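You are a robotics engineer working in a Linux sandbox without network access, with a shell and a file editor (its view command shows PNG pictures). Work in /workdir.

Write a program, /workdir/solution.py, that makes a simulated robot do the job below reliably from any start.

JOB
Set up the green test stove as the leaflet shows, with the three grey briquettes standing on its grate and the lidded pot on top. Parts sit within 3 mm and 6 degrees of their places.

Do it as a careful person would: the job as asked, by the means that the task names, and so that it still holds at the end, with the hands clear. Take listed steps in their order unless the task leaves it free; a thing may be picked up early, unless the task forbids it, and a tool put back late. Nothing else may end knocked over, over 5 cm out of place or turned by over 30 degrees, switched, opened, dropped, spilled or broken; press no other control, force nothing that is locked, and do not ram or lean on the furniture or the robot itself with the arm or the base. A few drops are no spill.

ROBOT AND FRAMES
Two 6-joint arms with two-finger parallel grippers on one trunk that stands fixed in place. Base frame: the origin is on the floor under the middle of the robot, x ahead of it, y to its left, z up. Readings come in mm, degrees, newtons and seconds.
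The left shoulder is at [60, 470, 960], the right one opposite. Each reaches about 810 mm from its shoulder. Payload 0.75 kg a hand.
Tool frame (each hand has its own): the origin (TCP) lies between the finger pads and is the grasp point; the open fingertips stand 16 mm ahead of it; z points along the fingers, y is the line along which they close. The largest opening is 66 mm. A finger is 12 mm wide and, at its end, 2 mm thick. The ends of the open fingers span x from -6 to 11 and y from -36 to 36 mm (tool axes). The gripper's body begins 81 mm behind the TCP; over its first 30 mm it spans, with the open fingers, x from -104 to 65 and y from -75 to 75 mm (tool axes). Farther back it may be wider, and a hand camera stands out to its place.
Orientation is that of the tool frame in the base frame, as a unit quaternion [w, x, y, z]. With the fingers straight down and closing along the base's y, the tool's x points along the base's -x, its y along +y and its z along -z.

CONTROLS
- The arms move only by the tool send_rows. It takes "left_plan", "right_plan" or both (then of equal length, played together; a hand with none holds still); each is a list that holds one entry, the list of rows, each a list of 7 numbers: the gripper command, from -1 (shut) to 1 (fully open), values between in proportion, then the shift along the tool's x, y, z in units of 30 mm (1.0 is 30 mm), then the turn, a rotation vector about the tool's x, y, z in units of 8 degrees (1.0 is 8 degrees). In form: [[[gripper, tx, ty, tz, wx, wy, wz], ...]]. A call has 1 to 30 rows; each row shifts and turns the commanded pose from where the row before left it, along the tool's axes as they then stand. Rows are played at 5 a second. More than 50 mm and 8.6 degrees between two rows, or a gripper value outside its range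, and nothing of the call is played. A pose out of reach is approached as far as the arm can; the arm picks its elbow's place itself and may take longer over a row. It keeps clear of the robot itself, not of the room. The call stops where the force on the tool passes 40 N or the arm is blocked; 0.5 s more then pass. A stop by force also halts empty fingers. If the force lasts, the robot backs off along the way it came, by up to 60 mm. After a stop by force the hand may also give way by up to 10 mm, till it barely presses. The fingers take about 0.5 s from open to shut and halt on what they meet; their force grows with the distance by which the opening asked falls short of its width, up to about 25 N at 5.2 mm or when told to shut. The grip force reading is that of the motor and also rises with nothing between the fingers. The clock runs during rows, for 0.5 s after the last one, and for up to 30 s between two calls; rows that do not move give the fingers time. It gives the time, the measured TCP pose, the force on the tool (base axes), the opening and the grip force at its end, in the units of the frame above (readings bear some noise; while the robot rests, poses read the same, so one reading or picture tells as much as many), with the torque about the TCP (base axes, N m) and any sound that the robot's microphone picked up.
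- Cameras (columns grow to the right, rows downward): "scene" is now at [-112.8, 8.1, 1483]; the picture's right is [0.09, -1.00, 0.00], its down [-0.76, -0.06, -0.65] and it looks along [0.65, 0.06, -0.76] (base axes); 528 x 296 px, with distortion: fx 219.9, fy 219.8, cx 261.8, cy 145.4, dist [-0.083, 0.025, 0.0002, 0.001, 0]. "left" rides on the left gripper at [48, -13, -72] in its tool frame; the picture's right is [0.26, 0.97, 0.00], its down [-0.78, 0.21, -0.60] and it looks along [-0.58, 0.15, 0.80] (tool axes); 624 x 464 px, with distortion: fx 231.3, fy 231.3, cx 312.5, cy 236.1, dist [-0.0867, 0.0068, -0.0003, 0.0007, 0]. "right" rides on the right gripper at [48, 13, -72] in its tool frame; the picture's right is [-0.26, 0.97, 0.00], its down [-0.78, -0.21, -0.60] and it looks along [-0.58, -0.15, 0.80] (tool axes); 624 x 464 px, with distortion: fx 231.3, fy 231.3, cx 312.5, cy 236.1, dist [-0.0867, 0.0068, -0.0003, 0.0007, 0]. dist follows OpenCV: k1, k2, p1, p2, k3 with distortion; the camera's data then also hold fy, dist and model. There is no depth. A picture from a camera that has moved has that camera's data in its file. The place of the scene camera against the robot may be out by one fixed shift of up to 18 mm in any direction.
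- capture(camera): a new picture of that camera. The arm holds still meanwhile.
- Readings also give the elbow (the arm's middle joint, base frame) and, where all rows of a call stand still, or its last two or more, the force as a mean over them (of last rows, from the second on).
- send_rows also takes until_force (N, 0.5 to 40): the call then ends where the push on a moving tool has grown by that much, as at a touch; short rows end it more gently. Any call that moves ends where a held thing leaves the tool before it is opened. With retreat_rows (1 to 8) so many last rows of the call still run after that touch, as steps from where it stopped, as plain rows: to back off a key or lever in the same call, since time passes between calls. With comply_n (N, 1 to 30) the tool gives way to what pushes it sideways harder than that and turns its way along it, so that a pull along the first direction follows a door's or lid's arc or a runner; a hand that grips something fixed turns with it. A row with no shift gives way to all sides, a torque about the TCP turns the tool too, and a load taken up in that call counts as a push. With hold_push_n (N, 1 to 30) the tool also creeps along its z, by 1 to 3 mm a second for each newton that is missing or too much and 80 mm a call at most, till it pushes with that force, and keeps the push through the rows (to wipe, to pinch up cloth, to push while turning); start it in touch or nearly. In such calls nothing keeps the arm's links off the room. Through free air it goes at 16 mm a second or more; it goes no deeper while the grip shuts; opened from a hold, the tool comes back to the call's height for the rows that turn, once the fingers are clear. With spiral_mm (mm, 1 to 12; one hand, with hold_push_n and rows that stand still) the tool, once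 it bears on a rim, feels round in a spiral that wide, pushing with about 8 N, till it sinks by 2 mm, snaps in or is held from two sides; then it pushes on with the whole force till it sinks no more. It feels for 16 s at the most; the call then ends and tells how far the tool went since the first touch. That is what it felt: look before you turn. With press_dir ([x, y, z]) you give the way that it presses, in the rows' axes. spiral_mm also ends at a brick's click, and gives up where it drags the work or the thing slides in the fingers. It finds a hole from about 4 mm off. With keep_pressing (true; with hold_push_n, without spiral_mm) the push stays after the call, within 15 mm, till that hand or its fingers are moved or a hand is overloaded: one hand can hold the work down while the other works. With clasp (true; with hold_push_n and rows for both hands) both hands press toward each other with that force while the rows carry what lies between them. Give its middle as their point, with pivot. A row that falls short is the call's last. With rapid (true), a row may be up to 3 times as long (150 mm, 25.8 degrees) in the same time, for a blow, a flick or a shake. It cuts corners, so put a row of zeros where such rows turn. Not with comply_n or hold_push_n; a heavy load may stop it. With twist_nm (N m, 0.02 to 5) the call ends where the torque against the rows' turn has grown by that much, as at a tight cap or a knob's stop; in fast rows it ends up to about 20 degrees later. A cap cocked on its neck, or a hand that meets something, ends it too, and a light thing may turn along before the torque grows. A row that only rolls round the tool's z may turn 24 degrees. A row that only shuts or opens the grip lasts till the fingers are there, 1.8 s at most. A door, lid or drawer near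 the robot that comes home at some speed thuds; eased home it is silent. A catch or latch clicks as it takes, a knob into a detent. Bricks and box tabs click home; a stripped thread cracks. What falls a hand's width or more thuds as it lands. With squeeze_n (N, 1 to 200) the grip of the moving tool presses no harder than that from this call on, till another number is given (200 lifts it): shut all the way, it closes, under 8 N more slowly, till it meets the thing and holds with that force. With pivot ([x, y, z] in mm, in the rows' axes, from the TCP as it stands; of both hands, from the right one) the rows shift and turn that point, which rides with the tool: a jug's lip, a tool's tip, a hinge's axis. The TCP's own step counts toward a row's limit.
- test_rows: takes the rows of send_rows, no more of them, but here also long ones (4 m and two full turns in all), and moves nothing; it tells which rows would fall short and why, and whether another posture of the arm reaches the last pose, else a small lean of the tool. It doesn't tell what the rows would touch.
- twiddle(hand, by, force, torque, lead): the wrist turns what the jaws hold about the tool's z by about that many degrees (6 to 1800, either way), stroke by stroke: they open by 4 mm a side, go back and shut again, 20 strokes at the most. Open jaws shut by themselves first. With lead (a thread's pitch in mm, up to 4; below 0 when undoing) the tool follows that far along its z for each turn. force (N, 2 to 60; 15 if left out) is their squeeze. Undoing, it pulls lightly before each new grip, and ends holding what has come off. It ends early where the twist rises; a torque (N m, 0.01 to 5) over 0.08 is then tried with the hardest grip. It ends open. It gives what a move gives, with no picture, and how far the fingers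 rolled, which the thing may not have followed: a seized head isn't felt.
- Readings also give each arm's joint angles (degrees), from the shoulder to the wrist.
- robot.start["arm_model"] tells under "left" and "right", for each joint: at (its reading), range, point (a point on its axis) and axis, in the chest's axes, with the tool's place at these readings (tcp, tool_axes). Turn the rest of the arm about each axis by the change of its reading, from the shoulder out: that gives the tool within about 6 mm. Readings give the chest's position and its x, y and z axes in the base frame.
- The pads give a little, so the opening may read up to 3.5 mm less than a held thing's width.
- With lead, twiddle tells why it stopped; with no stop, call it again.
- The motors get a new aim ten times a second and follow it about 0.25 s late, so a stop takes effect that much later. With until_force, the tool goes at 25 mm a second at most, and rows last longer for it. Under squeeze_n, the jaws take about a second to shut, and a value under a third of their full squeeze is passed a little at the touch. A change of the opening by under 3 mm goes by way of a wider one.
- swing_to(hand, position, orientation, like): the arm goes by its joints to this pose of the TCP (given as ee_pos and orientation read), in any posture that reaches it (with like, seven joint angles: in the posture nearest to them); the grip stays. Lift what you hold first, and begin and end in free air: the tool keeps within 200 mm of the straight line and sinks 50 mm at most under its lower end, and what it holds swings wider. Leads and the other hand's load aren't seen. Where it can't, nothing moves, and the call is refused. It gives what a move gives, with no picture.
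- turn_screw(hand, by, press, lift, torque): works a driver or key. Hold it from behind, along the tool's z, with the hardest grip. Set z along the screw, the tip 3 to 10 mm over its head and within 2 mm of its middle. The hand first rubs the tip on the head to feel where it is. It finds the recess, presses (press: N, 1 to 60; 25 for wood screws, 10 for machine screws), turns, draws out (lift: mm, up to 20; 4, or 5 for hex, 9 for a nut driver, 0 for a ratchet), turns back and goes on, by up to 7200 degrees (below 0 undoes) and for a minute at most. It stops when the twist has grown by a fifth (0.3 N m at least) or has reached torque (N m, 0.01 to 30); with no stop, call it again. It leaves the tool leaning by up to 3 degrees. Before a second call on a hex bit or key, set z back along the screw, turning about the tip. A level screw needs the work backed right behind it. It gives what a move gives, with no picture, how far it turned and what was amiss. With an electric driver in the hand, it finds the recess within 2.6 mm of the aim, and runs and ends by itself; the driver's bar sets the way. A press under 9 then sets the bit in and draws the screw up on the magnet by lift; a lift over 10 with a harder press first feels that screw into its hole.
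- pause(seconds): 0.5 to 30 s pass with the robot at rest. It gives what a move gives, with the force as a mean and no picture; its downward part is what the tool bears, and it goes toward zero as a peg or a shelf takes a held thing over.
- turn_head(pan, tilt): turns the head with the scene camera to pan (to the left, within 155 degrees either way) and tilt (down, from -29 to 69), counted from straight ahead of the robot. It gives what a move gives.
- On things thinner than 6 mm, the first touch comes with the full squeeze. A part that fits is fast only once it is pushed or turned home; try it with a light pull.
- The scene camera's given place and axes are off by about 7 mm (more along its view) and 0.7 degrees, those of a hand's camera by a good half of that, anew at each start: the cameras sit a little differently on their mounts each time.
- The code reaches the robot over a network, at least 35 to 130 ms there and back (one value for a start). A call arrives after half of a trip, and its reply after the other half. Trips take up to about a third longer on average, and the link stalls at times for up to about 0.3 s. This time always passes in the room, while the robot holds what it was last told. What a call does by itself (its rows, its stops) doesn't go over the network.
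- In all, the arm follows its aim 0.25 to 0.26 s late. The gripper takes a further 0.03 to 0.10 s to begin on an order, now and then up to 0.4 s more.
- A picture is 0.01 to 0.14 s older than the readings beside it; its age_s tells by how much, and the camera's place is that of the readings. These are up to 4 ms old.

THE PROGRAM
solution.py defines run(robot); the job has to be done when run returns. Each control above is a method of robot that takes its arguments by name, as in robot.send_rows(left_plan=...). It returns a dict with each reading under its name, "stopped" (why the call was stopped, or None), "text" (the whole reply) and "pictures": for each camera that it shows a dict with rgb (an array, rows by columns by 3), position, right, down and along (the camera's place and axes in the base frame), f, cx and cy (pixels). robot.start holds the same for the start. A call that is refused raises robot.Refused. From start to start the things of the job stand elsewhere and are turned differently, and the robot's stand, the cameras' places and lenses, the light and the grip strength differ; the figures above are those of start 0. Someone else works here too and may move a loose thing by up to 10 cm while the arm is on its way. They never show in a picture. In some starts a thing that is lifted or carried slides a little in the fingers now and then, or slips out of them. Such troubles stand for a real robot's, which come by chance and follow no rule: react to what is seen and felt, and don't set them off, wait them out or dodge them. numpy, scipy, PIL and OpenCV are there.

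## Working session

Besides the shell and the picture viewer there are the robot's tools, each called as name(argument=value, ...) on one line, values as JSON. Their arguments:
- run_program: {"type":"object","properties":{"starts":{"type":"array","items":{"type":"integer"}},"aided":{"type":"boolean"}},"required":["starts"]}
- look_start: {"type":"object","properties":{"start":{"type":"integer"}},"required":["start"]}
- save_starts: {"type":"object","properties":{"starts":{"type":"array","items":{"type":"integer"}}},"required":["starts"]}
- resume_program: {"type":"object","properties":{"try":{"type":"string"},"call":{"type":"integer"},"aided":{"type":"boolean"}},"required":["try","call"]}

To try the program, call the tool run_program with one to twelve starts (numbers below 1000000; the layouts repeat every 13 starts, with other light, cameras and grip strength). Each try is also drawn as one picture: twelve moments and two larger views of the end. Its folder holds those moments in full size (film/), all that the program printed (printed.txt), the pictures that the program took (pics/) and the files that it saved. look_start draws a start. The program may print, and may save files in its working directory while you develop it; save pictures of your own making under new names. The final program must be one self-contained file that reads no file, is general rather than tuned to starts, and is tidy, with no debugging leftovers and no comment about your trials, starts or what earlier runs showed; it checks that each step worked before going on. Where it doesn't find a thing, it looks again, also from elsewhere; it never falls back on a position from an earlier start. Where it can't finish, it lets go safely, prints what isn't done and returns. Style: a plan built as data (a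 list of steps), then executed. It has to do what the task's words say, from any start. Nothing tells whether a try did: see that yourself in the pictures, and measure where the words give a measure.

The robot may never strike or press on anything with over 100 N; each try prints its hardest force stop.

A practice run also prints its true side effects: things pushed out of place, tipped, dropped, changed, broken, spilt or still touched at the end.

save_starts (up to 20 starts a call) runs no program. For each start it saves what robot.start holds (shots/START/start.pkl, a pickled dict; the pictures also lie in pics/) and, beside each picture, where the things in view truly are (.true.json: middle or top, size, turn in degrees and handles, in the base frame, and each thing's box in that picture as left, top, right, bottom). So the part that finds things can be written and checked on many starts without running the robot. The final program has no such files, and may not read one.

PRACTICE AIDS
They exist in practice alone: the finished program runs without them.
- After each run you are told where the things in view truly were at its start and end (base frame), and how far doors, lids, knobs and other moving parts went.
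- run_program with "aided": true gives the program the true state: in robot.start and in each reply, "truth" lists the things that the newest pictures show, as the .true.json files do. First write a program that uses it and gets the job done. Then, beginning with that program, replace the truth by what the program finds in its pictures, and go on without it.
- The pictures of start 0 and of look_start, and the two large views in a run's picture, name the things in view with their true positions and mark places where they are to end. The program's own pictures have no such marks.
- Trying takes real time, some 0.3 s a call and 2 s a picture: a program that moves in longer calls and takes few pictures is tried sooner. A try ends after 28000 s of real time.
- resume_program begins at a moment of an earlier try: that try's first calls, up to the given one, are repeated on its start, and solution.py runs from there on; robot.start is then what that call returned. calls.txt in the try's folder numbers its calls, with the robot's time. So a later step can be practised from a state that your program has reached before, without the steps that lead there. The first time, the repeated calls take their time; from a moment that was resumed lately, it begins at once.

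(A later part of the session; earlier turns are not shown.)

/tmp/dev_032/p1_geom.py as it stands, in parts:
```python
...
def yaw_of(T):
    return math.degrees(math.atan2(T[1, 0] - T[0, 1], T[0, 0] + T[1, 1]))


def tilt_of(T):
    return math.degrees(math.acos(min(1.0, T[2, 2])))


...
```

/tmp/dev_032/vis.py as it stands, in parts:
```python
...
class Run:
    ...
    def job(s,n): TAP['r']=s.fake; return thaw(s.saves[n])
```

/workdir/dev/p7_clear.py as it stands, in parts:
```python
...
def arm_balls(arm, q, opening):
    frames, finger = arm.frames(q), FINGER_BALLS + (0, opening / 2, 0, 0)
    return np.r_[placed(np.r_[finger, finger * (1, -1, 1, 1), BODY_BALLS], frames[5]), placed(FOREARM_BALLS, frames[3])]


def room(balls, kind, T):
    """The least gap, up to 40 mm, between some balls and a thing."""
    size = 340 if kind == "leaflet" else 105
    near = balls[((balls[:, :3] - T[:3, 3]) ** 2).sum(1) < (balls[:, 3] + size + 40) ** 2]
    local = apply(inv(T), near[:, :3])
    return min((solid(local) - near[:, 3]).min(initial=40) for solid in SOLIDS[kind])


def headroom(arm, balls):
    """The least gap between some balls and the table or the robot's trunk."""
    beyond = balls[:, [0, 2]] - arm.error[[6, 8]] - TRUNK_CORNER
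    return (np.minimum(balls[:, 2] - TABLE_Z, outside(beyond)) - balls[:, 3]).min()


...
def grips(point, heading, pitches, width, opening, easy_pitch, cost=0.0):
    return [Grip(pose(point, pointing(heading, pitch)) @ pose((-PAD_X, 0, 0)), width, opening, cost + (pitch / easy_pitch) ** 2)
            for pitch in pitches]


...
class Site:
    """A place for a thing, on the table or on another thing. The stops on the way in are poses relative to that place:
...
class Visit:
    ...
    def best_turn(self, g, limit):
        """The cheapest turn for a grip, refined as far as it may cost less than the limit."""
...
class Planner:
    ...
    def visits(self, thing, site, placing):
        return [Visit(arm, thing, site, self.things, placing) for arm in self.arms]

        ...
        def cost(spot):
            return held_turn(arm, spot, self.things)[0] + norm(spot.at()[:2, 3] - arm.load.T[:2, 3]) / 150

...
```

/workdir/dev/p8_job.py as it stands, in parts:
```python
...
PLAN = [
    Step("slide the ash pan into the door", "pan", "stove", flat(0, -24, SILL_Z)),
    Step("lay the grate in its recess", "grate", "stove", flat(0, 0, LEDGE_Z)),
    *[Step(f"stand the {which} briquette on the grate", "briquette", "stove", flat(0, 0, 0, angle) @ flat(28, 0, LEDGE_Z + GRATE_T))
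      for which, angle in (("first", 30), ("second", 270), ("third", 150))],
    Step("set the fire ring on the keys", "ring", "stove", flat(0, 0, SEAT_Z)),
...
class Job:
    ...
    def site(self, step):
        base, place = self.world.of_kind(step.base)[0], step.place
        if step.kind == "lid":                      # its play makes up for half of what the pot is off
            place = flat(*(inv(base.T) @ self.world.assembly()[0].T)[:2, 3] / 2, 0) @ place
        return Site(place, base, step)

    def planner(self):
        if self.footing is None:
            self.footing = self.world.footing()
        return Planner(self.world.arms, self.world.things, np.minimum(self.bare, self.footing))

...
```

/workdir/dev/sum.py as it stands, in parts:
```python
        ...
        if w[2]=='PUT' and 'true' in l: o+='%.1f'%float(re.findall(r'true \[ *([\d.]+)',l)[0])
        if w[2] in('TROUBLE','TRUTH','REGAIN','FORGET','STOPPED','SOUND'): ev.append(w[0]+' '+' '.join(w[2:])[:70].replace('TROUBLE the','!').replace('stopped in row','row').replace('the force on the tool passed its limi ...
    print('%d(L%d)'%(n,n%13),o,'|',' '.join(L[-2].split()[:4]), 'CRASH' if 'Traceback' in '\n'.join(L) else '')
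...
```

```bash
cd /workdir && grep -h "MEASURE\|sees\|PUT bri\|PICK bri\|TROUBLE" runs/036_start69/diag.txt | cut -c1-170 | head -24; cat > dev/s15.py <<'EOF'
import re,glob,sys,numpy as np
np.set_printoptions(precision=2,suppress=True)
E={}
for run in sys.argv[1].split(','):
  for d in sorted(glob.glob('runs/%s_*'%run)):
    L=open(d+'/diag.txt').read().split('\n'); seq=[]
    for l in L:
        if 'MEASURE ' in l or ' sees ' in l: seq.append(l)
        if 'MEASURED' in l:
            for stage,x in zip(('before','one','two'),seq):
                for k,b,t in re.findall(r'(\w\w) \[([^\]]*)\] true \[([^\]]*)\]',x):
                    b,t=np.array(b.split(),float),np.array(t.split(),float)
                    if np.abs(b-t).max()<8: E.setdefault((k,stage),[]).append(np.r_[b-t,t])
            seq=[]
for k in sorted(E): e=np.array(E[k]); print(k,len(e),'bel-true mean',e.mean(0)[:2],'sd',e.std(0)[:2],' true mean',e.mean(0)[2:],'sd',e.std(0)[2:])
EOF
python3 dev/s15.py 036
```

```text
 100  228 PICK briquette [ 538.7 -316.3  749.9] right pitch 50 w 35 cost 6.5 to goal
 147  303 PUT briquette [ 2.3 -0.1  0. ] true [ 2.4 -0.5  0. ] tilt 0 fwd/left bel [-1.5  1.7] true [-1.2  2.1]
 147  303 MEASURE  br [-2.   0.9] true [-2.   1.2]
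 153  320    sees  br [-2.3  0.9] true [-2.   1.2]
 158  337    sees  br [-2.4  1. ] true [-2.   1.2]
 158  337 MEASURED again: ['briquette']
 159  339 PICK briquette [519.4  54.4 806.1] left pitch 30 w 35 cost 2.5 to goal
 202  398 PUT briquette [ 1.3 -0.   0. ] true [ 1.6 -0.5  0. ] tilt 0 fwd/left bel [0.1 1.3] true [0.2 1.6]
 202  398 MEASURE  br [0.9 1.2] true [1.  1.2]
 206  404    sees  br [0.7 1.2] true [1.  1.2]
 209  417    sees  br [0.9 1.1] true [1.  1.2]
 209  417 MEASURED ok
 210  420 PICK briquette [ 469.3 -252.5  749.8] right pitch 40 w 35 cost 4.3 to goal
 255  487 PUT briquette [1.3 0.  0.1] true [ 2.8 -0.5  0. ] tilt 0 fwd/left bel [0.1 1.3] true [1.8 2.1]
 255  487 MEASURE  br [0.7 1. ] true [2.  1.2] br [-0.6  1. ] true [-0.2  2.8]
 258  502    sees  br [0.7 1.1] true [2.  1.2] br [-0.3  1.4] true [-0.2  2.8]
 263  518    sees  br [0.9 1.2] true [2.  1.2] br [-0.3  1.6] true [-0.2  2.8]
 263  518 MEASURED ok
 264  520 PICK briquette [ 571.5 -250.3  749.8] right pitch 10 w 35 cost 7.9 to [355. -40. 750.]
 293  564 PUT briquette [1.3 0.1 0.2] 
 293  564 PICK briquette [354.1 -39.  750.1] left pitch 20 w 35 cost 1.9 to goal
 315  604 TROUBLE the briquette is not where it was
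 328  626 PUT briquette [3.9 0.  0.1] 
 328  626 PICK briquette [462.8 167.3 750. ] left pitch 20 w 35 cost 3.1 to goal
('br', 'before') 74 bel-true mean [-0.24 -0.23] sd [0.58 0.53]  true mean [0.2  0.43] sd [0.9  0.91]
('br', 'one') 74 bel-true mean [-0.22 -0.16] sd [0.53 0.47]  true mean [0.2  0.43] sd [0.9  0.91]
('br', 'two') 74 bel-true mean [-0.2  -0.23] sd [0.5  0.45]  true mean [0.2  0.43] sd [0.9  0.91]
('li', 'before') 14 bel-true mean [-0.48 -0.11] sd [1.35 0.72]  true mean [0.79 0.  ] sd [1.21 0.85]
('li', 'one') 14 bel-true mean [-0.19 -0.2 ] sd [1.24 0.62]  true mean [0.79 0.  ] sd [1.21 0.85]
('li', 'two') 14 bel-true mean [-0.06 -0.16] sd [0.59 0.55]  true mean [0.79 0.  ] sd [1.21 0.85]
('po', 'before') 31 bel-true mean [-0.01  0.13] sd [0.46 0.52]  true mean [0.06 0.16] sd [0.8  1.11]
('po', 'one') 31 bel-true mean [0.18 0.13] sd [0.4  0.46]  true mean [0.06 0.16] sd [0.8  1.11]
('po', 'two') 31 bel-true mean [0.21 0.25] sd [0.36 0.45]  true mean [0.06 0.16] sd [0.8  1.11]
```

```bash
cd /workdir && awk '$1>=118 && $1<=147' runs/036_start69/diag.txt | cut -c1-190; echo; awk '$1>=305 && $1<=318' runs/036_start69/diag.txt | cut -c1-190
```

```text
 118  261   look right ri79 li79 BR78 br89 re62 br92 | slid [ 0. -0.  0. -0.  0. -0.] tilt 0.1 true 0
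 121  271   look right st87 po63 BR76 | slid [ 0. -0.  0.  0.  0.  0.] tilt 0.2 true 0 off [ 1.6  1.  83.1]
 123  274   look right st88 po54 gr70 BR76 | slid [ 0.  0.  0.  0. -0.  0.] tilt 0.2 true 0 off [-2.2  0.7 46.5]
 125  276   look right st87 po77 gr55 BR73 | slid [ 0.  0.  0.  0. -0.  0.] tilt 0.1 true 0 off [ 0.6 -0.9 15.6]
 129  283     aim [-0.  0.  4.] at [-0.6 -1.9  0.7] q [52. 58.]
 130  285     aim [-0.  0.  0.] at [ 0.  -0.2  0.3] q [52. 58.]
 131  285   look right st91 le62 gr63 BR72 | slid [ 0.   0.   0.1  0.  -0.   0. ] tilt 0.0 true 0 off [-0.7 -0.1  0.2]
 131  285   insert briquette True [-0.7 -0.1  0.2]
 135  289   look right st89 le62 po56 gr65 BR74 | slid [ 0.   0.   0.1  0.  -0.   0. ] tilt 0.4 true 1 off [0.1 1.4 5. ]
 139  294   look right st93 le62 gr65 BR79 | slid [ 0.1  0.   0.1  0.  -0.   0. ] tilt 0.2 true 0 off [-0.3  0.8  2. ]
 143  298   look right st92 le62 gr67 BR76 | slid [ 0.1  0.   0.1  0.  -0.   0. ] tilt 0.3 true 0 off [-2.2 -0.3  0.1]
 145  301   jaws 45 -> 44.6
 147  303   look right st86 po73 gr89 br82
 147  303 PUT briquette [ 2.3 -0.1  0. ] true [ 2.4 -0.5  0. ] tilt 0 fwd/left bel [-1.5  1.7] true [-1.2  2.1]
 147  303   again
 147  303 MEASURE  br [-2.   0.9] true [-2.   1.2]

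 308  593   jaws 0 -> 33.8
 309  593   look left st67 ri81 pa77 re89 br87
 310  597   weight briquette -0.7
 311  597   look left st82 ri98 pa80 gr92 br62 re97 BR89 | slid [ 0. -0. -0.  0. -0.  0.] tilt 0.4 true 0
 313  601   look left st88 ri93 po77 gr62 br79 br78 re70 BR45 | slid [ 0.  -0.1 -0.   0.   0.   0. ] tilt 0.2 true 1 off [-0.8 -0.9 77.9]
 315  604   look left st87 ri79 li93 po75 gr76 br96 br74 re65 BR37! | slid [ 0.  -0.1  0.   0.   0.1  0. ] tilt 0.2 true 1 off [-0.2 -0.3 42.5]
 315  604 TROUBLE the briquette is not where it was
 315  604   again
 318  611   look left st88 le100 gr65 br93 re72 BR60 | slid [ 0.  -0.1  0.   0.   0.   0. ] tilt 0.1 true 0 off [ 1.8  1.3 84.3]
```

```bash
cd /workdir && awk '$1>=452 && $1<=480' runs/036_start67/diag.txt | cut -c1-190; echo; awk '$1>=528 && $1<=600' runs/036_start70/diag.txt | grep -v "jaws\|weight" | cut -c1-190
```

```text
 454  851   jaws 0 -> 1.3
 455  851   look left li62 po88
 456  854   weight pot 4.6
 457  854   look left st40! li77 PO85 | slid [-0.  -0.2  0.4  0.3  0.  -0.1] tilt 0.3 true 0
 460  865   look left st54 le90 li94 PO82 gr21! br15! br38! re57 ri90 | slid [-0.  -0.2  0.4  0.3  0.  -0.1] tilt 0.4 true 0 off [-1.   2.7 43.9]
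 462  869   look left st45 le51 li83 PO84 br36! re63 ri82 | slid [-0.  -0.2  0.4  0.3  0.  -0.1] tilt 0.4 true 0 off [-1.   1.3  8.9]
 462  869 TROUBLE the stove is not where it was
 462  869   again
 463  872 REGAIN stove [460.8  98.4 749.8]
 467  883   look scene st88 le75 pa83 li93 re80 re82 ri91
 471  895   jaws 66 -> 65.8
 472  895   look right st61 pa86 li83 br79 br34! br51 re75 re93 re67 ri82
 477  913   look left st59 le95 li92 PO87 br11! br43! re62 ri88 | slid [-0.6 -0.3  2.5  0.4 -0.7  0.2] tilt 0.5 true 0 off [-0.6  2.7 45.8]
 479  918   look left st52 le87 li86 PO87 br50 re69 ri81 | slid [-0.6 -0.3  2.5  0.4 -0.7  0.2] tilt 0.2 true 0 off [-0.6  2.7 11.6]

 531  965   look left st66 ri65 po80 re88 re84
 533  967   look left st47 ri74 po79 re92 re89
 538  974   look left st41! ri69 po81 re97 re89
 540  978   look left st49 ri91 PO84 br75 re81 re83 | slid [ 0.5 -0.8  3.3  0.6 -0.   0.1] tilt 0.7 true 1
 542  981   look left st54 ri93 PO82 br74 re92 re84 | slid [ 0.5 -0.8  3.3  0.6 -0.   0.1] tilt 0.1 true 0 off [-0.3  0.3 44.5]
 544  984   look left st42! ri82 PO83 br93 re93 re86 | slid [ 0.5 -0.8  3.3  0.6 -0.   0.1] tilt 0.1 true 0 off [-0.1  0.1 12.1]
 544  984 TROUBLE the stove is not where it was
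 544  984   again
 545  987 REGAIN stove [447.1 101.9 749.8]
 549  996   look scene st85 le82 ri87 pa61 li96 re86 re86
 552 1005   look right st68 ri95 pa79 br46 br81 br39! re80 re98 re65
 556 1020   look left st55 ri96 PO81 br68 re82 re84 | slid [ 0.5 -0.8  3.3  0.6 -0.   0.1] tilt 0.8 true 1 off [ 0.1 -1.9 50.6]
 559 1024   look left st43! ri84 PO83 br92 re95 re83 | slid [ 0.5 -0.8  3.3  0.6 -0.   0.1] tilt 0.1 true 0 off [-1.3 -0.6 11.2]
 559 1024 TROUBLE the stove is not where it was
 559 1024   again
 560 1027 REGAIN stove [447.  102.2 749.8]
 563 1035   look scene st84 le79 ri88 pa57 li98 re89 re81
 566 1044   look right st68 ri92 pa83 br54 br82 br44! re75 re94 re69
 571 1060   look left st56 ri84 PO30! br71 re88 re78 | slid [ 0.5 -0.8  3.3  0.6 -0.   0.1] tilt 0.4 true 1 off [-0.8 -2.2 47.6]
 571 1060 TROUBLE the pot is not where it was
 571 1060   again
 574 1070   look left le82 PO25! | slid [ 0.4 -0.8  3.3  0.6 -0.   0.1] tilt 0.2 true 1 off [ 1.1 -2.9 84.6]
 576 1073   look left le78 PO22! | slid [-0.1  0.   0.1  0.  -0.  -0. ] tilt 1.1 true 1 off [ 3.  -2.  46.9]
 581 1080   look left PO22! | slid [-0.1  0.   0.1  0.  -0.  -0. ] tilt 0.4 true 1 off [ 1.  -2.  16.8]
 586 1087     aim [-0.  0.  2.] at [ 4.5 -6.4 16.4] q [ 15. 124.]
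 586 1087   insert table False [ 4.5 -6.4 16.4]
 590 1091   look left st95 le86 pa96 po83
 590 1091 PUT pot [6.4 0.1 1.6] 
 590 1091   again
 590 1091 PICK pot [308.3 199.6 750.1] left pitch 0 w 2 cost 0.8 to goal
 594 1101   look left st66 le74 po85
 596 1104   look left st68 le78 po81
```

```bash
cd /workdir && awk '$1>=606 && $1<=715' runs/036_start69/diag.txt | cut -c1-175 | sed 's/the force on the tool passed its limit at//'
```

```text
 606 1090   jaws 26 -> 26.0
 608 1092   look left ri93 li95 re79
 608 1092 PUT rest [ 1.  -0.8  0.5] true [ 0.4 -0.3  0. ] tilt 0 fwd/left bel [0. 1.] true [0.  0.4]
 608 1092 STEP set the pot on the rests
 608 1092 PICK pot [735.6 157.9 750.5] left pitch 55 w 2 cost 25.9 to goal
 611 1102   jaws 25 -> 24.8
 612 1102   look left li78 po92
 614 1104 TRUTH charcoal lump [1039.0, 159.0, 753.0] 90.0 tilt 0
 614 1104   look left li76 po89
 620 1114   jaws 0 -> 2.3
 621 1114 TRUTH silver test pot [737.0, 147.0, 782.0] -34.0 tilt 3
 621 1114   look left li73 po36!
 622 1116 STOPPED stopped in row 8 (left hand):  40  [41, 101]
 622 1116 TROUBLE the left arm stopped in row 8 (left hand):  40 N (the readings are from after the stop); the commanded pose is now t
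 624 1118 STOPPED stopped in row 4 (left hand):  40  [42, 101]
 624 1118 TROUBLE the left arm stopped in row 4 (left hand):  40 N (the readings are from after the stop); the commanded pose is now t
 626 1121   weight pot 3.7
 627 1121   look left li73 PO95 | slid [-0.7 -0.3 -6.3 -3.4 -0.1 -1. ] tilt 0.8 true 2
 628 1123 STOPPED stopped in row 3 (left hand):  40  [42, 101]
 628 1123 TROUBLE the left arm stopped in row 3 (left hand):  40 N (the readings are from after the stop); the commanded pose is now t
 630 1125 STOPPED stopped in row 4 (left hand):  40  [44, 101]
 630 1125 TROUBLE the left arm stopped in row 4 (left hand):  40 N (the readings are from after the stop); the commanded pose is now t
 632 1127 STOPPED stopped in row 4 (left hand):  40  [47, 101]
 632 1127 TROUBLE the left arm stopped in row 4 (left hand):  40 N (the readings are from after the stop); the commanded pose is now t
 635 1132   look left li95 PO89 re56 | slid [-1.  -0.5 -5.8 -3.  -0.5 -1.3] tilt 0.6 true 1 off [ 1.4 -0.9 44. ]
 637 1135   look left ri81 li93 PO82 br32! re93 | slid [-2.  -2.2 -4.7 -1.8 -2.1 -2.8] tilt 2.4 true 2 off [ 0.7 -0.8  9.6]
 642 1142     aim [ 0. -0.  4.] at [1.  0.1 6.1] q [26. 87.]
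 643 1144     aim [ 0. -0.  0.] at [ 2.1 -0.1  5.8] q [26. 87.]
 643 1144   insert pot False [ 2.1 -0.1  5.8]
 646 1147   look left ri86 li93 PO58 br32! re97 | slid [-2.  -2.2 -4.7 -1.8 -2.1 -2.8] tilt 0.2 true 3 off [-0.9  2.  10.8]
 649 1152     aim [ 0. -0.  4.] at [ 0.7 -0.   6. ] q [26. 87.]
 650 1154     aim [ 0. -0.  0.] at [ 1.2 -0.3  5.8] q [26. 87.]
 650 1154   insert pot False [ 1.2 -0.3  5.8]
 652 1156   look left ri92 li96 PO61 br21! re97 | slid [-2.  -2.2 -4.7 -1.9 -2.1 -2.8] tilt 0.0 true 3 off [-0.9  0.8 11.9]
 654 1160     aim [ 0. -0.  4.] at [ 0.6 -1.7  6.5] q [26. 87.]
 655 1161     aim [ 0. -0.  0.] at [ 1.3 -1.8  6.3] q [26. 87.]
 655 1161   insert pot False [ 1.3 -1.8  6.3]
 657 1163   look left ri86 li93 PO57 br39! re97 | slid [-2.  -2.2 -4.7 -1.9 -2.1 -2.8] tilt 0.2 true 3 off [-0.5  2.  11. ]
 662 1170     aim [ 0. -0.  4.] at [1.6 0.  6.8] q [27. 86.]
 663 1172     aim [ 0. -0.  0.] at [ 3.1 -0.   6.2] q [27. 87.]
 663 1172   insert pot False [ 3.1 -0.   6.2]
 666 1175   look left ri84 li98 PO86 br30! re97 | slid [-1.9 -0.2  0.2 -2.9 -4.4 -0.4] tilt 3.3 true 3 off [2.2 3.4 7.5]
 671 1183     aim [ 0. -0.  4.] at [ 1.5 -1.1  4.6] q [26. 85.]
 672 1184     aim [ 0. -0.  0.] at [ 1.4 -1.   1.2] q [27. 85.]
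 673 1184   look left ri84 li96 PO78 br42! re93 | slid [-2.4  0.2  0.6 -3.1 -4.6  0.2] tilt 0.7 true 0 off [2.2 0.1 0.8]
 673 1184   insert pot True [2.2 0.1 0.8]
 677 1189   look left ri82 li94 PO81 br53 re94 | slid [-2.5  0.1  1.3 -3.  -5.   0. ] tilt 0.9 true 1 off [2.8 0.6 1. ]
 681 1194   look left ri77 li97 PO78 br58 re97 | slid [-2.5  0.1  1.3 -3.  -5.   0. ] tilt 0.3 true 0 off [-0.5  0.8  0.5]
 685 1198   look left ri86 li94 PO80 br39! re93 | slid [-2.3 -0.1  1.5 -3.  -5.1 -0.1] tilt 0.2 true 1 off [ 0.3 -0.1  0.9]
 687 1202   jaws 13 -> 13.1
 689 1204   look left li94 po92 re89
 689 1204 PUT pot [1.1 0.3 0.8] true [ 1.  -0.8  1. ] tilt 0 fwd/left bel [-1.  -0.5] true [-0.6  0.8]
 689 1204   again
 689 1204 MEASURE  po [-0.9  0.1] true [0. 1.]
 692 1210   jaws 66 -> 66.0
 693 1210   look left st65 ri79 pa81 po72 re98 re59 br78
 693 1210    sees  po [-0.7  0.4] true [0. 1.]
 697 1226   jaws 66 -> 65.8
 698 1226   look right st58 ri71 pa84 li87 po68 br48 re87 re86
 698 1226    sees  po [-0.3  0.5] true [0. 1.]
 698 1226 MEASURED ok
 698 1226 STEP put the lid on the pot
 699 1228 PICK lid [ 686.3 -255.6  749.7] right pitch 50 w 22 cost 6.5 to goal
 702 1235   jaws 44 -> 43.7
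 703 1235   look right li92
 705 1237   look right li93
 709 1243   jaws 0 -> 22.1
 710 1243   look right li84
 711 1247   weight lid 1.0
 712 1247   look right st100 LI82 | slid [ 0.  0. -0.  0.  0.  0.] tilt 0.2 true 0
 714 1253   look right LI76 po90 | slid [0.  0.  0.1 0.  0.  0. ] tilt 0.3 true 0 off [-0.5  0.5 49.9]
```

```bash
cd /workdir && cat > dev/t14.py <<'EOF'
exec(open('/workdir/dev/vis.py').read())
R=Run(sys.argv[1]); j=R.job(int(sys.argv[2])); w=j.world
step=[s for s in PLAN if s.kind==sys.argv[3]][-1]
th=[b for b in w.things if b.kind==step.kind and not b.step][0]; site=j.site(step)
print(th.T[:3,3],yaw_of(th.T))
P=j.planner()
for v,u in zip(P.visits(th,Site(th.T),False),P.visits(th,site,True)):
    print(v.arm.side)
    for g in range(len(v.grips)):
        c0=v.cost[g].min()
        if np.isfinite(c0):
            k=v.best_turn(g,np.inf); m=u.best_turn(g,np.inf)
            if v.cost[g,k]<30: print(g,'w',v.grips[g].width,'pitch %.0f gc %.1f | %.1f -> %.1f | goal %.1f'%(tilt_of(v.grips[g].T@np.diag([1,1,-1,1])),v.grips[g].cost,c0,v.cost[g,k],u.cost[g,m]), [b.kind for b in v.checked.get((g,k),[[]])[0]], v.grips[g].T[:3,3], v.q[g,k,-1].round(), v.q[g,k,0].round())
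EOF
OMP_NUM_THREADS=1 python3 dev/t14.py 036_start69 608 pot; cat dev/p2_parts.py | sed -n 1,78p
```

```text
[735.64 157.89 750.5 ] 141.27874750599602
left
138 w 2 pitch 55 gc 6.2 | 9.9 -> 10.9 | goal 1.2 [] [-7.51 55.6  60.49] [-30.  68.  40.   5.  17.  -6.] [-30.  60.  39.   3.  25.  -4.]
right


# ---------------------------------------------------------------- the parts (origin: middle of the underside)

TABLE, IRON, WOOD, PAPER = (235, 85, 40), (62, 68, 74), (220, 190, 145), (230, 240, 230)
SHADOWED = (0, 0, 0)             # stands for a face whose shade cannot be foretold
THIRDS = (90, 210, 330)          # keys and notches; the stove's door lies at 270 degrees
DOOR_X, SILL_Z, DOOR_Z, LEDGE_Z, SEAT_Z, RIM_Z = 35.5, 5.0, 40.0, 50.5, 62.5, 68.3
RING_MID, RING_H, NOTCH_Z = 60.4, 75.0, 65.0
GRATE_T, CROTCH_Z, REST_H, POT_H, LIP_Z, RIDGE_X = 6.0, 11.7, 40.0, 60.0, 8.0, 58.0


def stove_mesh():
    green, olive, shade = (72, 112, 84), (110, 125, 80), (45, 80, 55)
    floor = lathe([(0, 0), (75, 0), (75, SILL_Z), (0, SILL_Z)], [olive, olive, SHADOWED, olive])
    top = lathe([(46, DOOR_Z), (75, DOOR_Z), (75, RIM_Z), (66.8, RIM_Z), (66.8, SEAT_Z), (53.4, SEAT_Z), (53.4, LEDGE_Z), (46, LEDGE_Z)],
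                [SHADOWED, olive, green, shade, green, shade, (60, 98, 72), (52, 88, 62)])
    keys = [prism([(-8, SEAT_Z), (8, SEAT_Z), (5.2, 71.2), (-5.2, 71.2)], 55, 67, IRON, flat(0, 0, 0, a - 90)) for a in THIRDS]
    walls, jamb = [], math.degrees(math.acos(DOOR_X / 75))
    for first, last in ((-jamb, jamb), (180 - jamb, 180 + jamb), (37.5, 142.5)):
        angles = np.radians([last, *[a for a in np.arange(262.5, -90, -7.5) if first < a < last], first])
        walls.append(sweep([[(75 * math.cos(a), 75 * math.sin(a), z) for a in angles] for z in (SILL_Z, DOOR_Z)],
                           [olive] * (len(angles) - 1) + [SHADOWED], False))
    return Mesh(floor, top, *walls, *keys)


def ring_mesh():
    colours = [(330, 185, 135), (330, 185, 135), (235, 165, 125), (290, 170, 120)]
    return Mesh(*[lathe([(55.6, low), (65.3, low), (65.3, high), (55.6, high)], colours, (a + first, a + last), 8.3)
                  for a in THIRDS for low, high, first, last in ((0, RING_H, 8.2, 111.8), (8, NOTCH_Z, -8.2, 8.2))])


def pot_mesh():
    wall = lathe([(0, 0), (56.6, 0), (56.8, POT_H), (55.2, POT_H), (55.2, 4), (0, 4)],
                 [(300, 130, 100), (330, 150, 120), (150, 160, 170), (190, 200, 215), (185, 205, 215), (185, 205, 215)])
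    return Mesh(wall, *[block(56, 76.5, -15, 15, 41, 48.5, (50, 54, 58), flat(0, 0, 0, a)) for a in (0, 180)], gloss=0.9)


def pan_mesh():
    steel = (205, 230, 240)
    corners = ((1, -38, -1), (1, 69.5, 1), (-1, 69.5, 1), (-1, -38, -1))
    wall = [[(sx * (34 - d), y - sy * d, z) for d, z in ((0, 0), (0, 28.3), (2, 28.3), (2, 0))] for sx, y, sy in corners]
    return Mesh(sweep(wall, [(270, 170, 160), (215, 235, 245), (230, 260, 280), steel], True),
                block(-32, 32, -36, 67.5, 0, 2, steel), block(-6.3, 6.3, -70, -38, 8, 26, WOOD), rough=0.8)


MESH = {
    "stove": stove_mesh(),
    "ring": ring_mesh(),
    "pot": pot_mesh(),
    "pan": pan_mesh(),
    "grate": Mesh(lathe([(0, 0), (52, 0), (52, GRATE_T), (0, GRATE_T)], IRON),
                  lathe([(0, GRATE_T), (6.2, GRATE_T), (6.2, 47.3), (0, 47.3)], IRON, step=22.5)),
    "briquette": Mesh(lathe([(0, 0), (12.3, 0), (18.1, 6.3), (18.5, 60), (16.2, 64.2), (0, 65.8)], (75, 80, 88), step=15), rough=1.5),
    "rest": Mesh(prism([(-12.7, CROTCH_Z), (12.7, CROTCH_Z), (19.2, REST_H), (-19.2, REST_H)], -7.9, 7.9, IRON),
                 block(-13, -7, -7.9, 7.9, 0, CROTCH_Z, IRON), block(7, 13, -7.9, 7.9, 0, CROTCH_Z, IRON)),
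    "lid": Mesh(lathe([(0, 0), (53, 0), (53, LIP_Z), (59, LIP_Z), (59, 9), (0, 16.5)], (190, 210, 230)),
                lathe([(0, 15.5), (8.2, 15.5), (12.1, 34), (9.1, 37), (0, 37)], (55, 60, 66), step=22.5)),
    "leaflet": Mesh(prism([(-96.5, 0), (-93, 0), (RIDGE_X + 3.5, 265), (RIDGE_X, 265)], -210, 210, PAPER),
                    block(-93, 96.5, -210, 210, 0, 3, PAPER), rough=2.0),
}

# A finger's cross-sections, in tool axes: z, x from, x to, inner y, outer y.
FINGER = [(16, -1, 8.8, 0, 1.9), (-39, -21.2, 19.7, 5.6, 26.4), (-49.4, -21.7, 29.3, 6.3, 25),
          (-56, -23.6, 23.5, 6.8, 28), (-58, -16.5, 20, 7, 28), (-81, -16.5, 20, 7.5, 28)]


def finger_solids(opening, sections=FINGER):
    return [sweep([[(x, side * (opening / 2 + y), z) for x, y in ((a, i), (b, i), (b, o), (a, o))][::side]
                   for z, a, b, i, o in sections], (45, 42, 44), False) for side in (1, -1)]


def finger_mesh(opening, sections):
    return Mesh(*finger_solids(opening, sections))


def hand_mesh(opening):
    return Mesh(*finger_solids(opening), block(-60, 15, -75, 75, -110, -80, IRON))
```

```bash
cd /workdir && cat >> dev/t14.py <<'EOF'
v=P.visits(th,Site(th.T),False)[0]; u=P.visits(th,site,True)[0]
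for g in range(len(v.grips)):
    if v.grips[g].width>5:
        c=v.cost[g].copy(); k=int(c.argmin()); hand=arm_balls(v.arm,v.q[g,k],v.grips[g].opening)
        print(g,c,v.q[g,k,-1].round(),v.q[g,k,0].round(),headroom(v.arm,hand),room(hand,'pot',th.T),u.cost[g])
EOF
OMP_NUM_THREADS=1 python3 dev/t14.py 036_start69 608 pot
```

```text
[735.64 157.89 750.5 ] 141.27874750599602
left
138 w 2 pitch 55 gc 6.2 | 9.9 -> 10.9 | goal 1.2 [] [-7.51 55.6  60.49] [-30.  68.  40.   5.  17.  -6.] [-30.  60.  39.   3.  25.  -4.]
right
156 [inf inf] [-22.  nan  nan  nan  nan  nan] [-22.  nan  nan  nan  nan  nan] nan 40.0 [inf  0.]
157 [4.47  inf] [-21.  61.  47. -17.  40.  29.] [-21.  55.  42. -15.  50.  25.] 35.17023329645701 5.129360106167162 [inf  0.]
158 [0.69  inf] [-20.  56.  60. -36.  24.  47.] [-20.  49.  58. -27.  32.  37.] 36.12478082421012 3.5171117258489417 [ inf 1.12]
159 [2.44  inf] [-19.  55.  69. -81.  16.  92.] [-19.  46.  69. -55.  20.  66.] 32.23034403961401 2.318403216040821 [inf inf]
160 [4.13  inf] [ -18.   56.   74. -125.   22.  137.] [ -18.   46.   75. -105.   19.  115.] 16.219658398007823 1.5235121354475751 [inf inf]
```

```bash
cd /workdir && for d in runs/02[38]_* runs/03[2456]_*; do grep -H -B4 -A7 "slipped out" $d/diag.txt 2>/dev/null | grep "slipped\|TRUTH\|PICK\|look.*slid\|found" | sed 's/runs\///; s/\/diag.txt//' | cut -c1-125 | sed 's/look.*| slid/slid/' ; done | head -90
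```

```text
023_start33: 101  195 TROUBLE the grate slipped out
023_start33- 108  206 TRUTH black grate [485.0, 279.0, 774.0] -76.0 tilt 0
028_start43: 287  528 TROUBLE the rest slipped out
028_start43- 294  538 TRUTH black pot rest [414.0, -79.0, 758.0] -53.0 tilt 90
028_start44: 408  704 TROUBLE the rest slipped out
028_start44- 415  714 TRUTH black pot rest [374.0, 286.0, 770.0] 35.0 tilt 0
028_start44- 464  811   slid [-0. -0.  0.  0. -0.  0.] tilt 0.3 true 6 off [-
028_start44: 466  822 TROUBLE the pot slipped out
028_start44- 473  830 TRUTH silver test pot [323.0, 226.0, 780.0] -99.0 tilt 0
028_start44: 545  952 TROUBLE the lid slipped out
028_start44- 552  962 TRUTH silver pot lid [637.0, -248.0, 768.0] -89.0 tilt 0
028_start44- 552  962 TRUTH charcoal briquette [844.0, -495.0, 872.0] 85.0 tilt 0
028_start48: 584 1011 TROUBLE the rest slipped out
028_start48- 594 1033 TRUTH black pot rest [254.0, 191.0, 8.0] 127.0 tilt 90
032_start52-  99  207   slid [ 0. -0. -0. -0. -0. -0.] tilt 0.5 true 33
032_start52: 100  212 TROUBLE the pan slipped out
032_start52- 108  230 TRUTH silver ash pan [323.0, -33.0, 764.0] -44.0 tilt 0
032_start52- 108  230   found pa(334,-35,-45) missing ()
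032_start56: 467  810 TROUBLE the ring slipped out
032_start59: 378  704 TROUBLE the rest slipped out
032_start59- 385  713 TRUTH black pot rest [378.0, 231.0, 766.0] -7.0 tilt 81
034_start59: 379  704 TROUBLE the rest slipped out
034_start59- 386  713 TRUTH black pot rest [384.0, 283.0, 758.0] 174.0 tilt 90
035_start59: 435  798 TROUBLE the pot slipped out
035_start59- 442  806 TRUTH silver test pot [615.0, 158.0, 780.0] 168.0 tilt 0
036_start65: 269  529 TROUBLE the ring slipped out
036_start65- 276  538   found ri(501,-119,17) missing ()
036_start65: 389  739 TROUBLE the rest slipped out
036_start65- 396  750 TRUTH black pot rest [353.0, 309.0, 770.0] -125.0 tilt 0
036_start66: 493  918 TROUBLE the lid slipped out
036_start68:  67  157 TROUBLE the pan slipped out
036_start68-  74  175 TRUTH silver ash pan [282.0, -243.0, 764.0] 9.0 tilt 0
036_start68-  74  175   found pa(276,-240,8) missing ()
```

```bash
cd /workdir && grep -h -B3 "insert pan True" runs/036_*/diag.txt | grep "insert\|aim \[.* 1.7" | cut -c1-100; grep -h "PUT pan.*true" runs/036_*/diag.txt | cut -c1-120; cat dev/p3_vision.py | sed -n 1,75p
```

```text
  89  190     aim [-0.   1.7 -1. ] at [-2.2 -0.4  0.7] q [53. 60.]
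  90  190   insert pan True [-2.2 -0.9  1. ]
  87  194   insert pan True [ 0.8 -1.5  1. ]
 122  258     aim [ 0.   1.7 -1. ] at [ 0.1 -1.7  1.2] q [52. 64.]
 123  258   insert pan True [ 0.7 -1.2  1.1]
 109  245     aim [-0.   1.7 -1. ] at [-1.4 -2.2  1.3] q [47. 71.]
 110  245   insert pan True [-1.2 -1.9  1.1]
  58  159     aim [-0.   1.7  0.8] at [ 1.4 -1.3  2.3] q [52. 63.]
  59  159   insert pan True [-0.2 -0.8  2.9]
  91  199     aim [0.  1.7 0.8] at [-1.7 -2.2  1.1] q [59. 47.]
  92  199   insert pan True [-1.3 -1.4  2.3]
  58  157   insert pan True [-2.  -0.8  1.3]
  95  200   insert pan True [-0.2 -1.   0.7]
 149  304   insert pan True [ 0.9 -2.2  2.1]
  82  195     aim [ 0.   1.7 -1. ] at [-0.4 -0.4  0.8] q [52. 62.]
  83  195   insert pan True [ 0.4 -0.   0.4]
  48  124     aim [ 0.   1.7 -1. ] at [-0.5  0.2  1.9] q [40. 85.]
  49  124   insert pan True [ 0.1 -0.4  0.7]
  84  188   insert pan True [-1.1 -1.   0.5]
  94  195 PUT pan [1.5 0.4 0.4] true [2.2 1.  0. ] tilt 0 fwd/left bel [0.1 1.5] true [-0.8  2.1]
  92  201 PUT pan [1.8 0.5 0.4] true [2. 1. 0.] tilt 0 fwd/left bel [ 0.  -1.8] true [-1.5 -1.4]
 127  263 PUT pan [0.9 0.4 0.3] true [1.5 1.  0. ] tilt 0 fwd/left bel [ 0.5 -0.7] true [-1.5 -0. ]
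 114  251 PUT pan [1.8 0.4 0.2] true [2.2 1.  0. ] tilt 0 fwd/left bel [0.1 1.8] true [-0.8  2.1]
  63  165 PUT pan [0.8 0.5 0.5] true [2. 1. 0.] tilt 0 fwd/left bel [0.3 0.7] true [-1.4  1.4]
  96  204 PUT pan [0.7 0.3 0.7] true [1. 1. 0.] tilt 0 fwd/left bel [0.4 0.6] true [-0.8  0.7]
  63  163 PUT pan [1.2 0.4 0.4] true [2. 1. 0.] tilt 0 fwd/left bel [0.5 1.1] true [-1.5  1.4]
 100  206 PUT pan [0.7 0.5 0.7] true [1. 1. 0.] tilt 0 fwd/left bel [0.3 0.6] true [-0.7  0.7]
 154  311 PUT pan [1.7 0.5 0.4] true [1. 1. 1.] tilt 0 fwd/left bel [ 0.7 -1.5] true [-0.7 -0.7]
  87  201 PUT pan [0.6 0.3 0.5] true [1. 1. 0.] tilt 0 fwd/left bel [0.5 0.3] true [-0.7  0.7]
  53  129 PUT pan [0.5 0.3 0.5] true [1.5 1.  0. ] tilt 0 fwd/left bel [ 0.5 -0.2] true [-1.5 -0. ]
  89  194 PUT pan [2.2 0.4 0.3] true [2. 1. 0.] tilt 0 fwd/left bel [-0.   2.2] true [-1.4  1.4]


# ---------------------------------------------------------------- fitting meshes to pictures

class Body:
    """A thing with a mesh and a believed pose."""

    def __init__(self, kind, T, mesh=None):
        self.kind, self.T, self.mesh = kind, T, mesh or MESH[kind]
        self.held = False
        self.lost = False                       # in hand or not, it was not seen where it should be
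        self.step = None                        # the step of the plan for which it was put in place
        self.measured = True                    # False while its place, or its stance, needs a closer look
        self.votes, self.sure = None, True      # if nearly round: the evidence for each turn from its yaw, and whether that is settled
        self.match, self.seen = 0.0, 0          # in the latest fit: the share of edge points that matched, and their number

    def correct(self, step):
        self.T = nudged(self.T, step)


class Edges:
    """Points on a body's visible edges, with the change of colour expected across each."""

    def __init__(self, body, points, runs, change, vague):
        self.body, self.points, self.runs, self.change, self.vague = body, points, runs, change, vague

    def part(self, keep):
        return Edges(self.body, self.points[keep], self.runs[keep], self.change[keep], self.vague[keep])

    def response(self, slope):
        """How well changes of colour suit the points. Where one side's colour is vague, any change counts in part."""
        size = np.linalg.norm(slope, axis=-1) + 1e-6
        along = np.maximum((slope * self.change).sum(-1), 0)
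        return np.maximum(along * along / size, size * self.vague)


class View:
    """One picture with its camera."""

    def __init__(self, picture):
        self.rgb = np.asarray(picture["rgb"], np.float32)
        self.f = np.array([picture["f"], picture.get("fy", picture["f"])])
        self.centre = np.array([picture["cx"], picture["cy"]])
        self.dist = np.array(picture.get("dist", np.zeros(5)), float)
        axes = np.array([picture["right"], picture["down"], picture["along"]], float).T
        self.T = pose(picture["position"], Rotation.from_matrix(axes).as_matrix())
        self.blurs = {}
        self.free = np.zeros(self.rgb.shape[:2], np.float32)
        self.free[2:-2, 2:-2] = 1
        radii = np.arange(0, 2.6, 0.02)
        growth = np.diff(radii * (1 + radii ** 2 * np.polyval(self.dist[[4, 1, 0]], radii ** 2))) / 0.02
        self.widest = radii[np.argmax(np.r_[growth, 0] < 0.25)]     # beyond this the lens model folds back

    def blurred(self, sigma):
        if sigma not in self.blurs:
            self.blurs[sigma] = cv2.GaussianBlur(self.rgb, (0, 0), sigma)
        return self.blurs[sigma]

    def pixels(self, rays):
        k1, k2, p1, p2, k3 = self.dist
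        x, y = rays[..., 0], rays[..., 1]
        r2 = np.minimum(x * x + y * y, self.widest ** 2)
        gain = 1 + r2 * (k1 + r2 * (k2 + r2 * k3))
        bent = np.stack([x * gain + 2 * p1 * x * y + p2 * (r2 + 2 * x * x),
                         y * gain + 2 * p2 * x * y + p1 * (r2 + 2 * y * y)], -1)
        return bent * self.f + self.centre

    def rays(self, points):
        local = apply(inv(self.T), points)
        return local[..., :2] / np.maximum(local[..., 2:], 5.0)

    def sample(self, image, rays):
        uv = self.pixels(rays).astype(np.float32)
        return cv2.remap(image, uv[..., 0], uv[..., 1], cv2.INTER_LINEAR)
```

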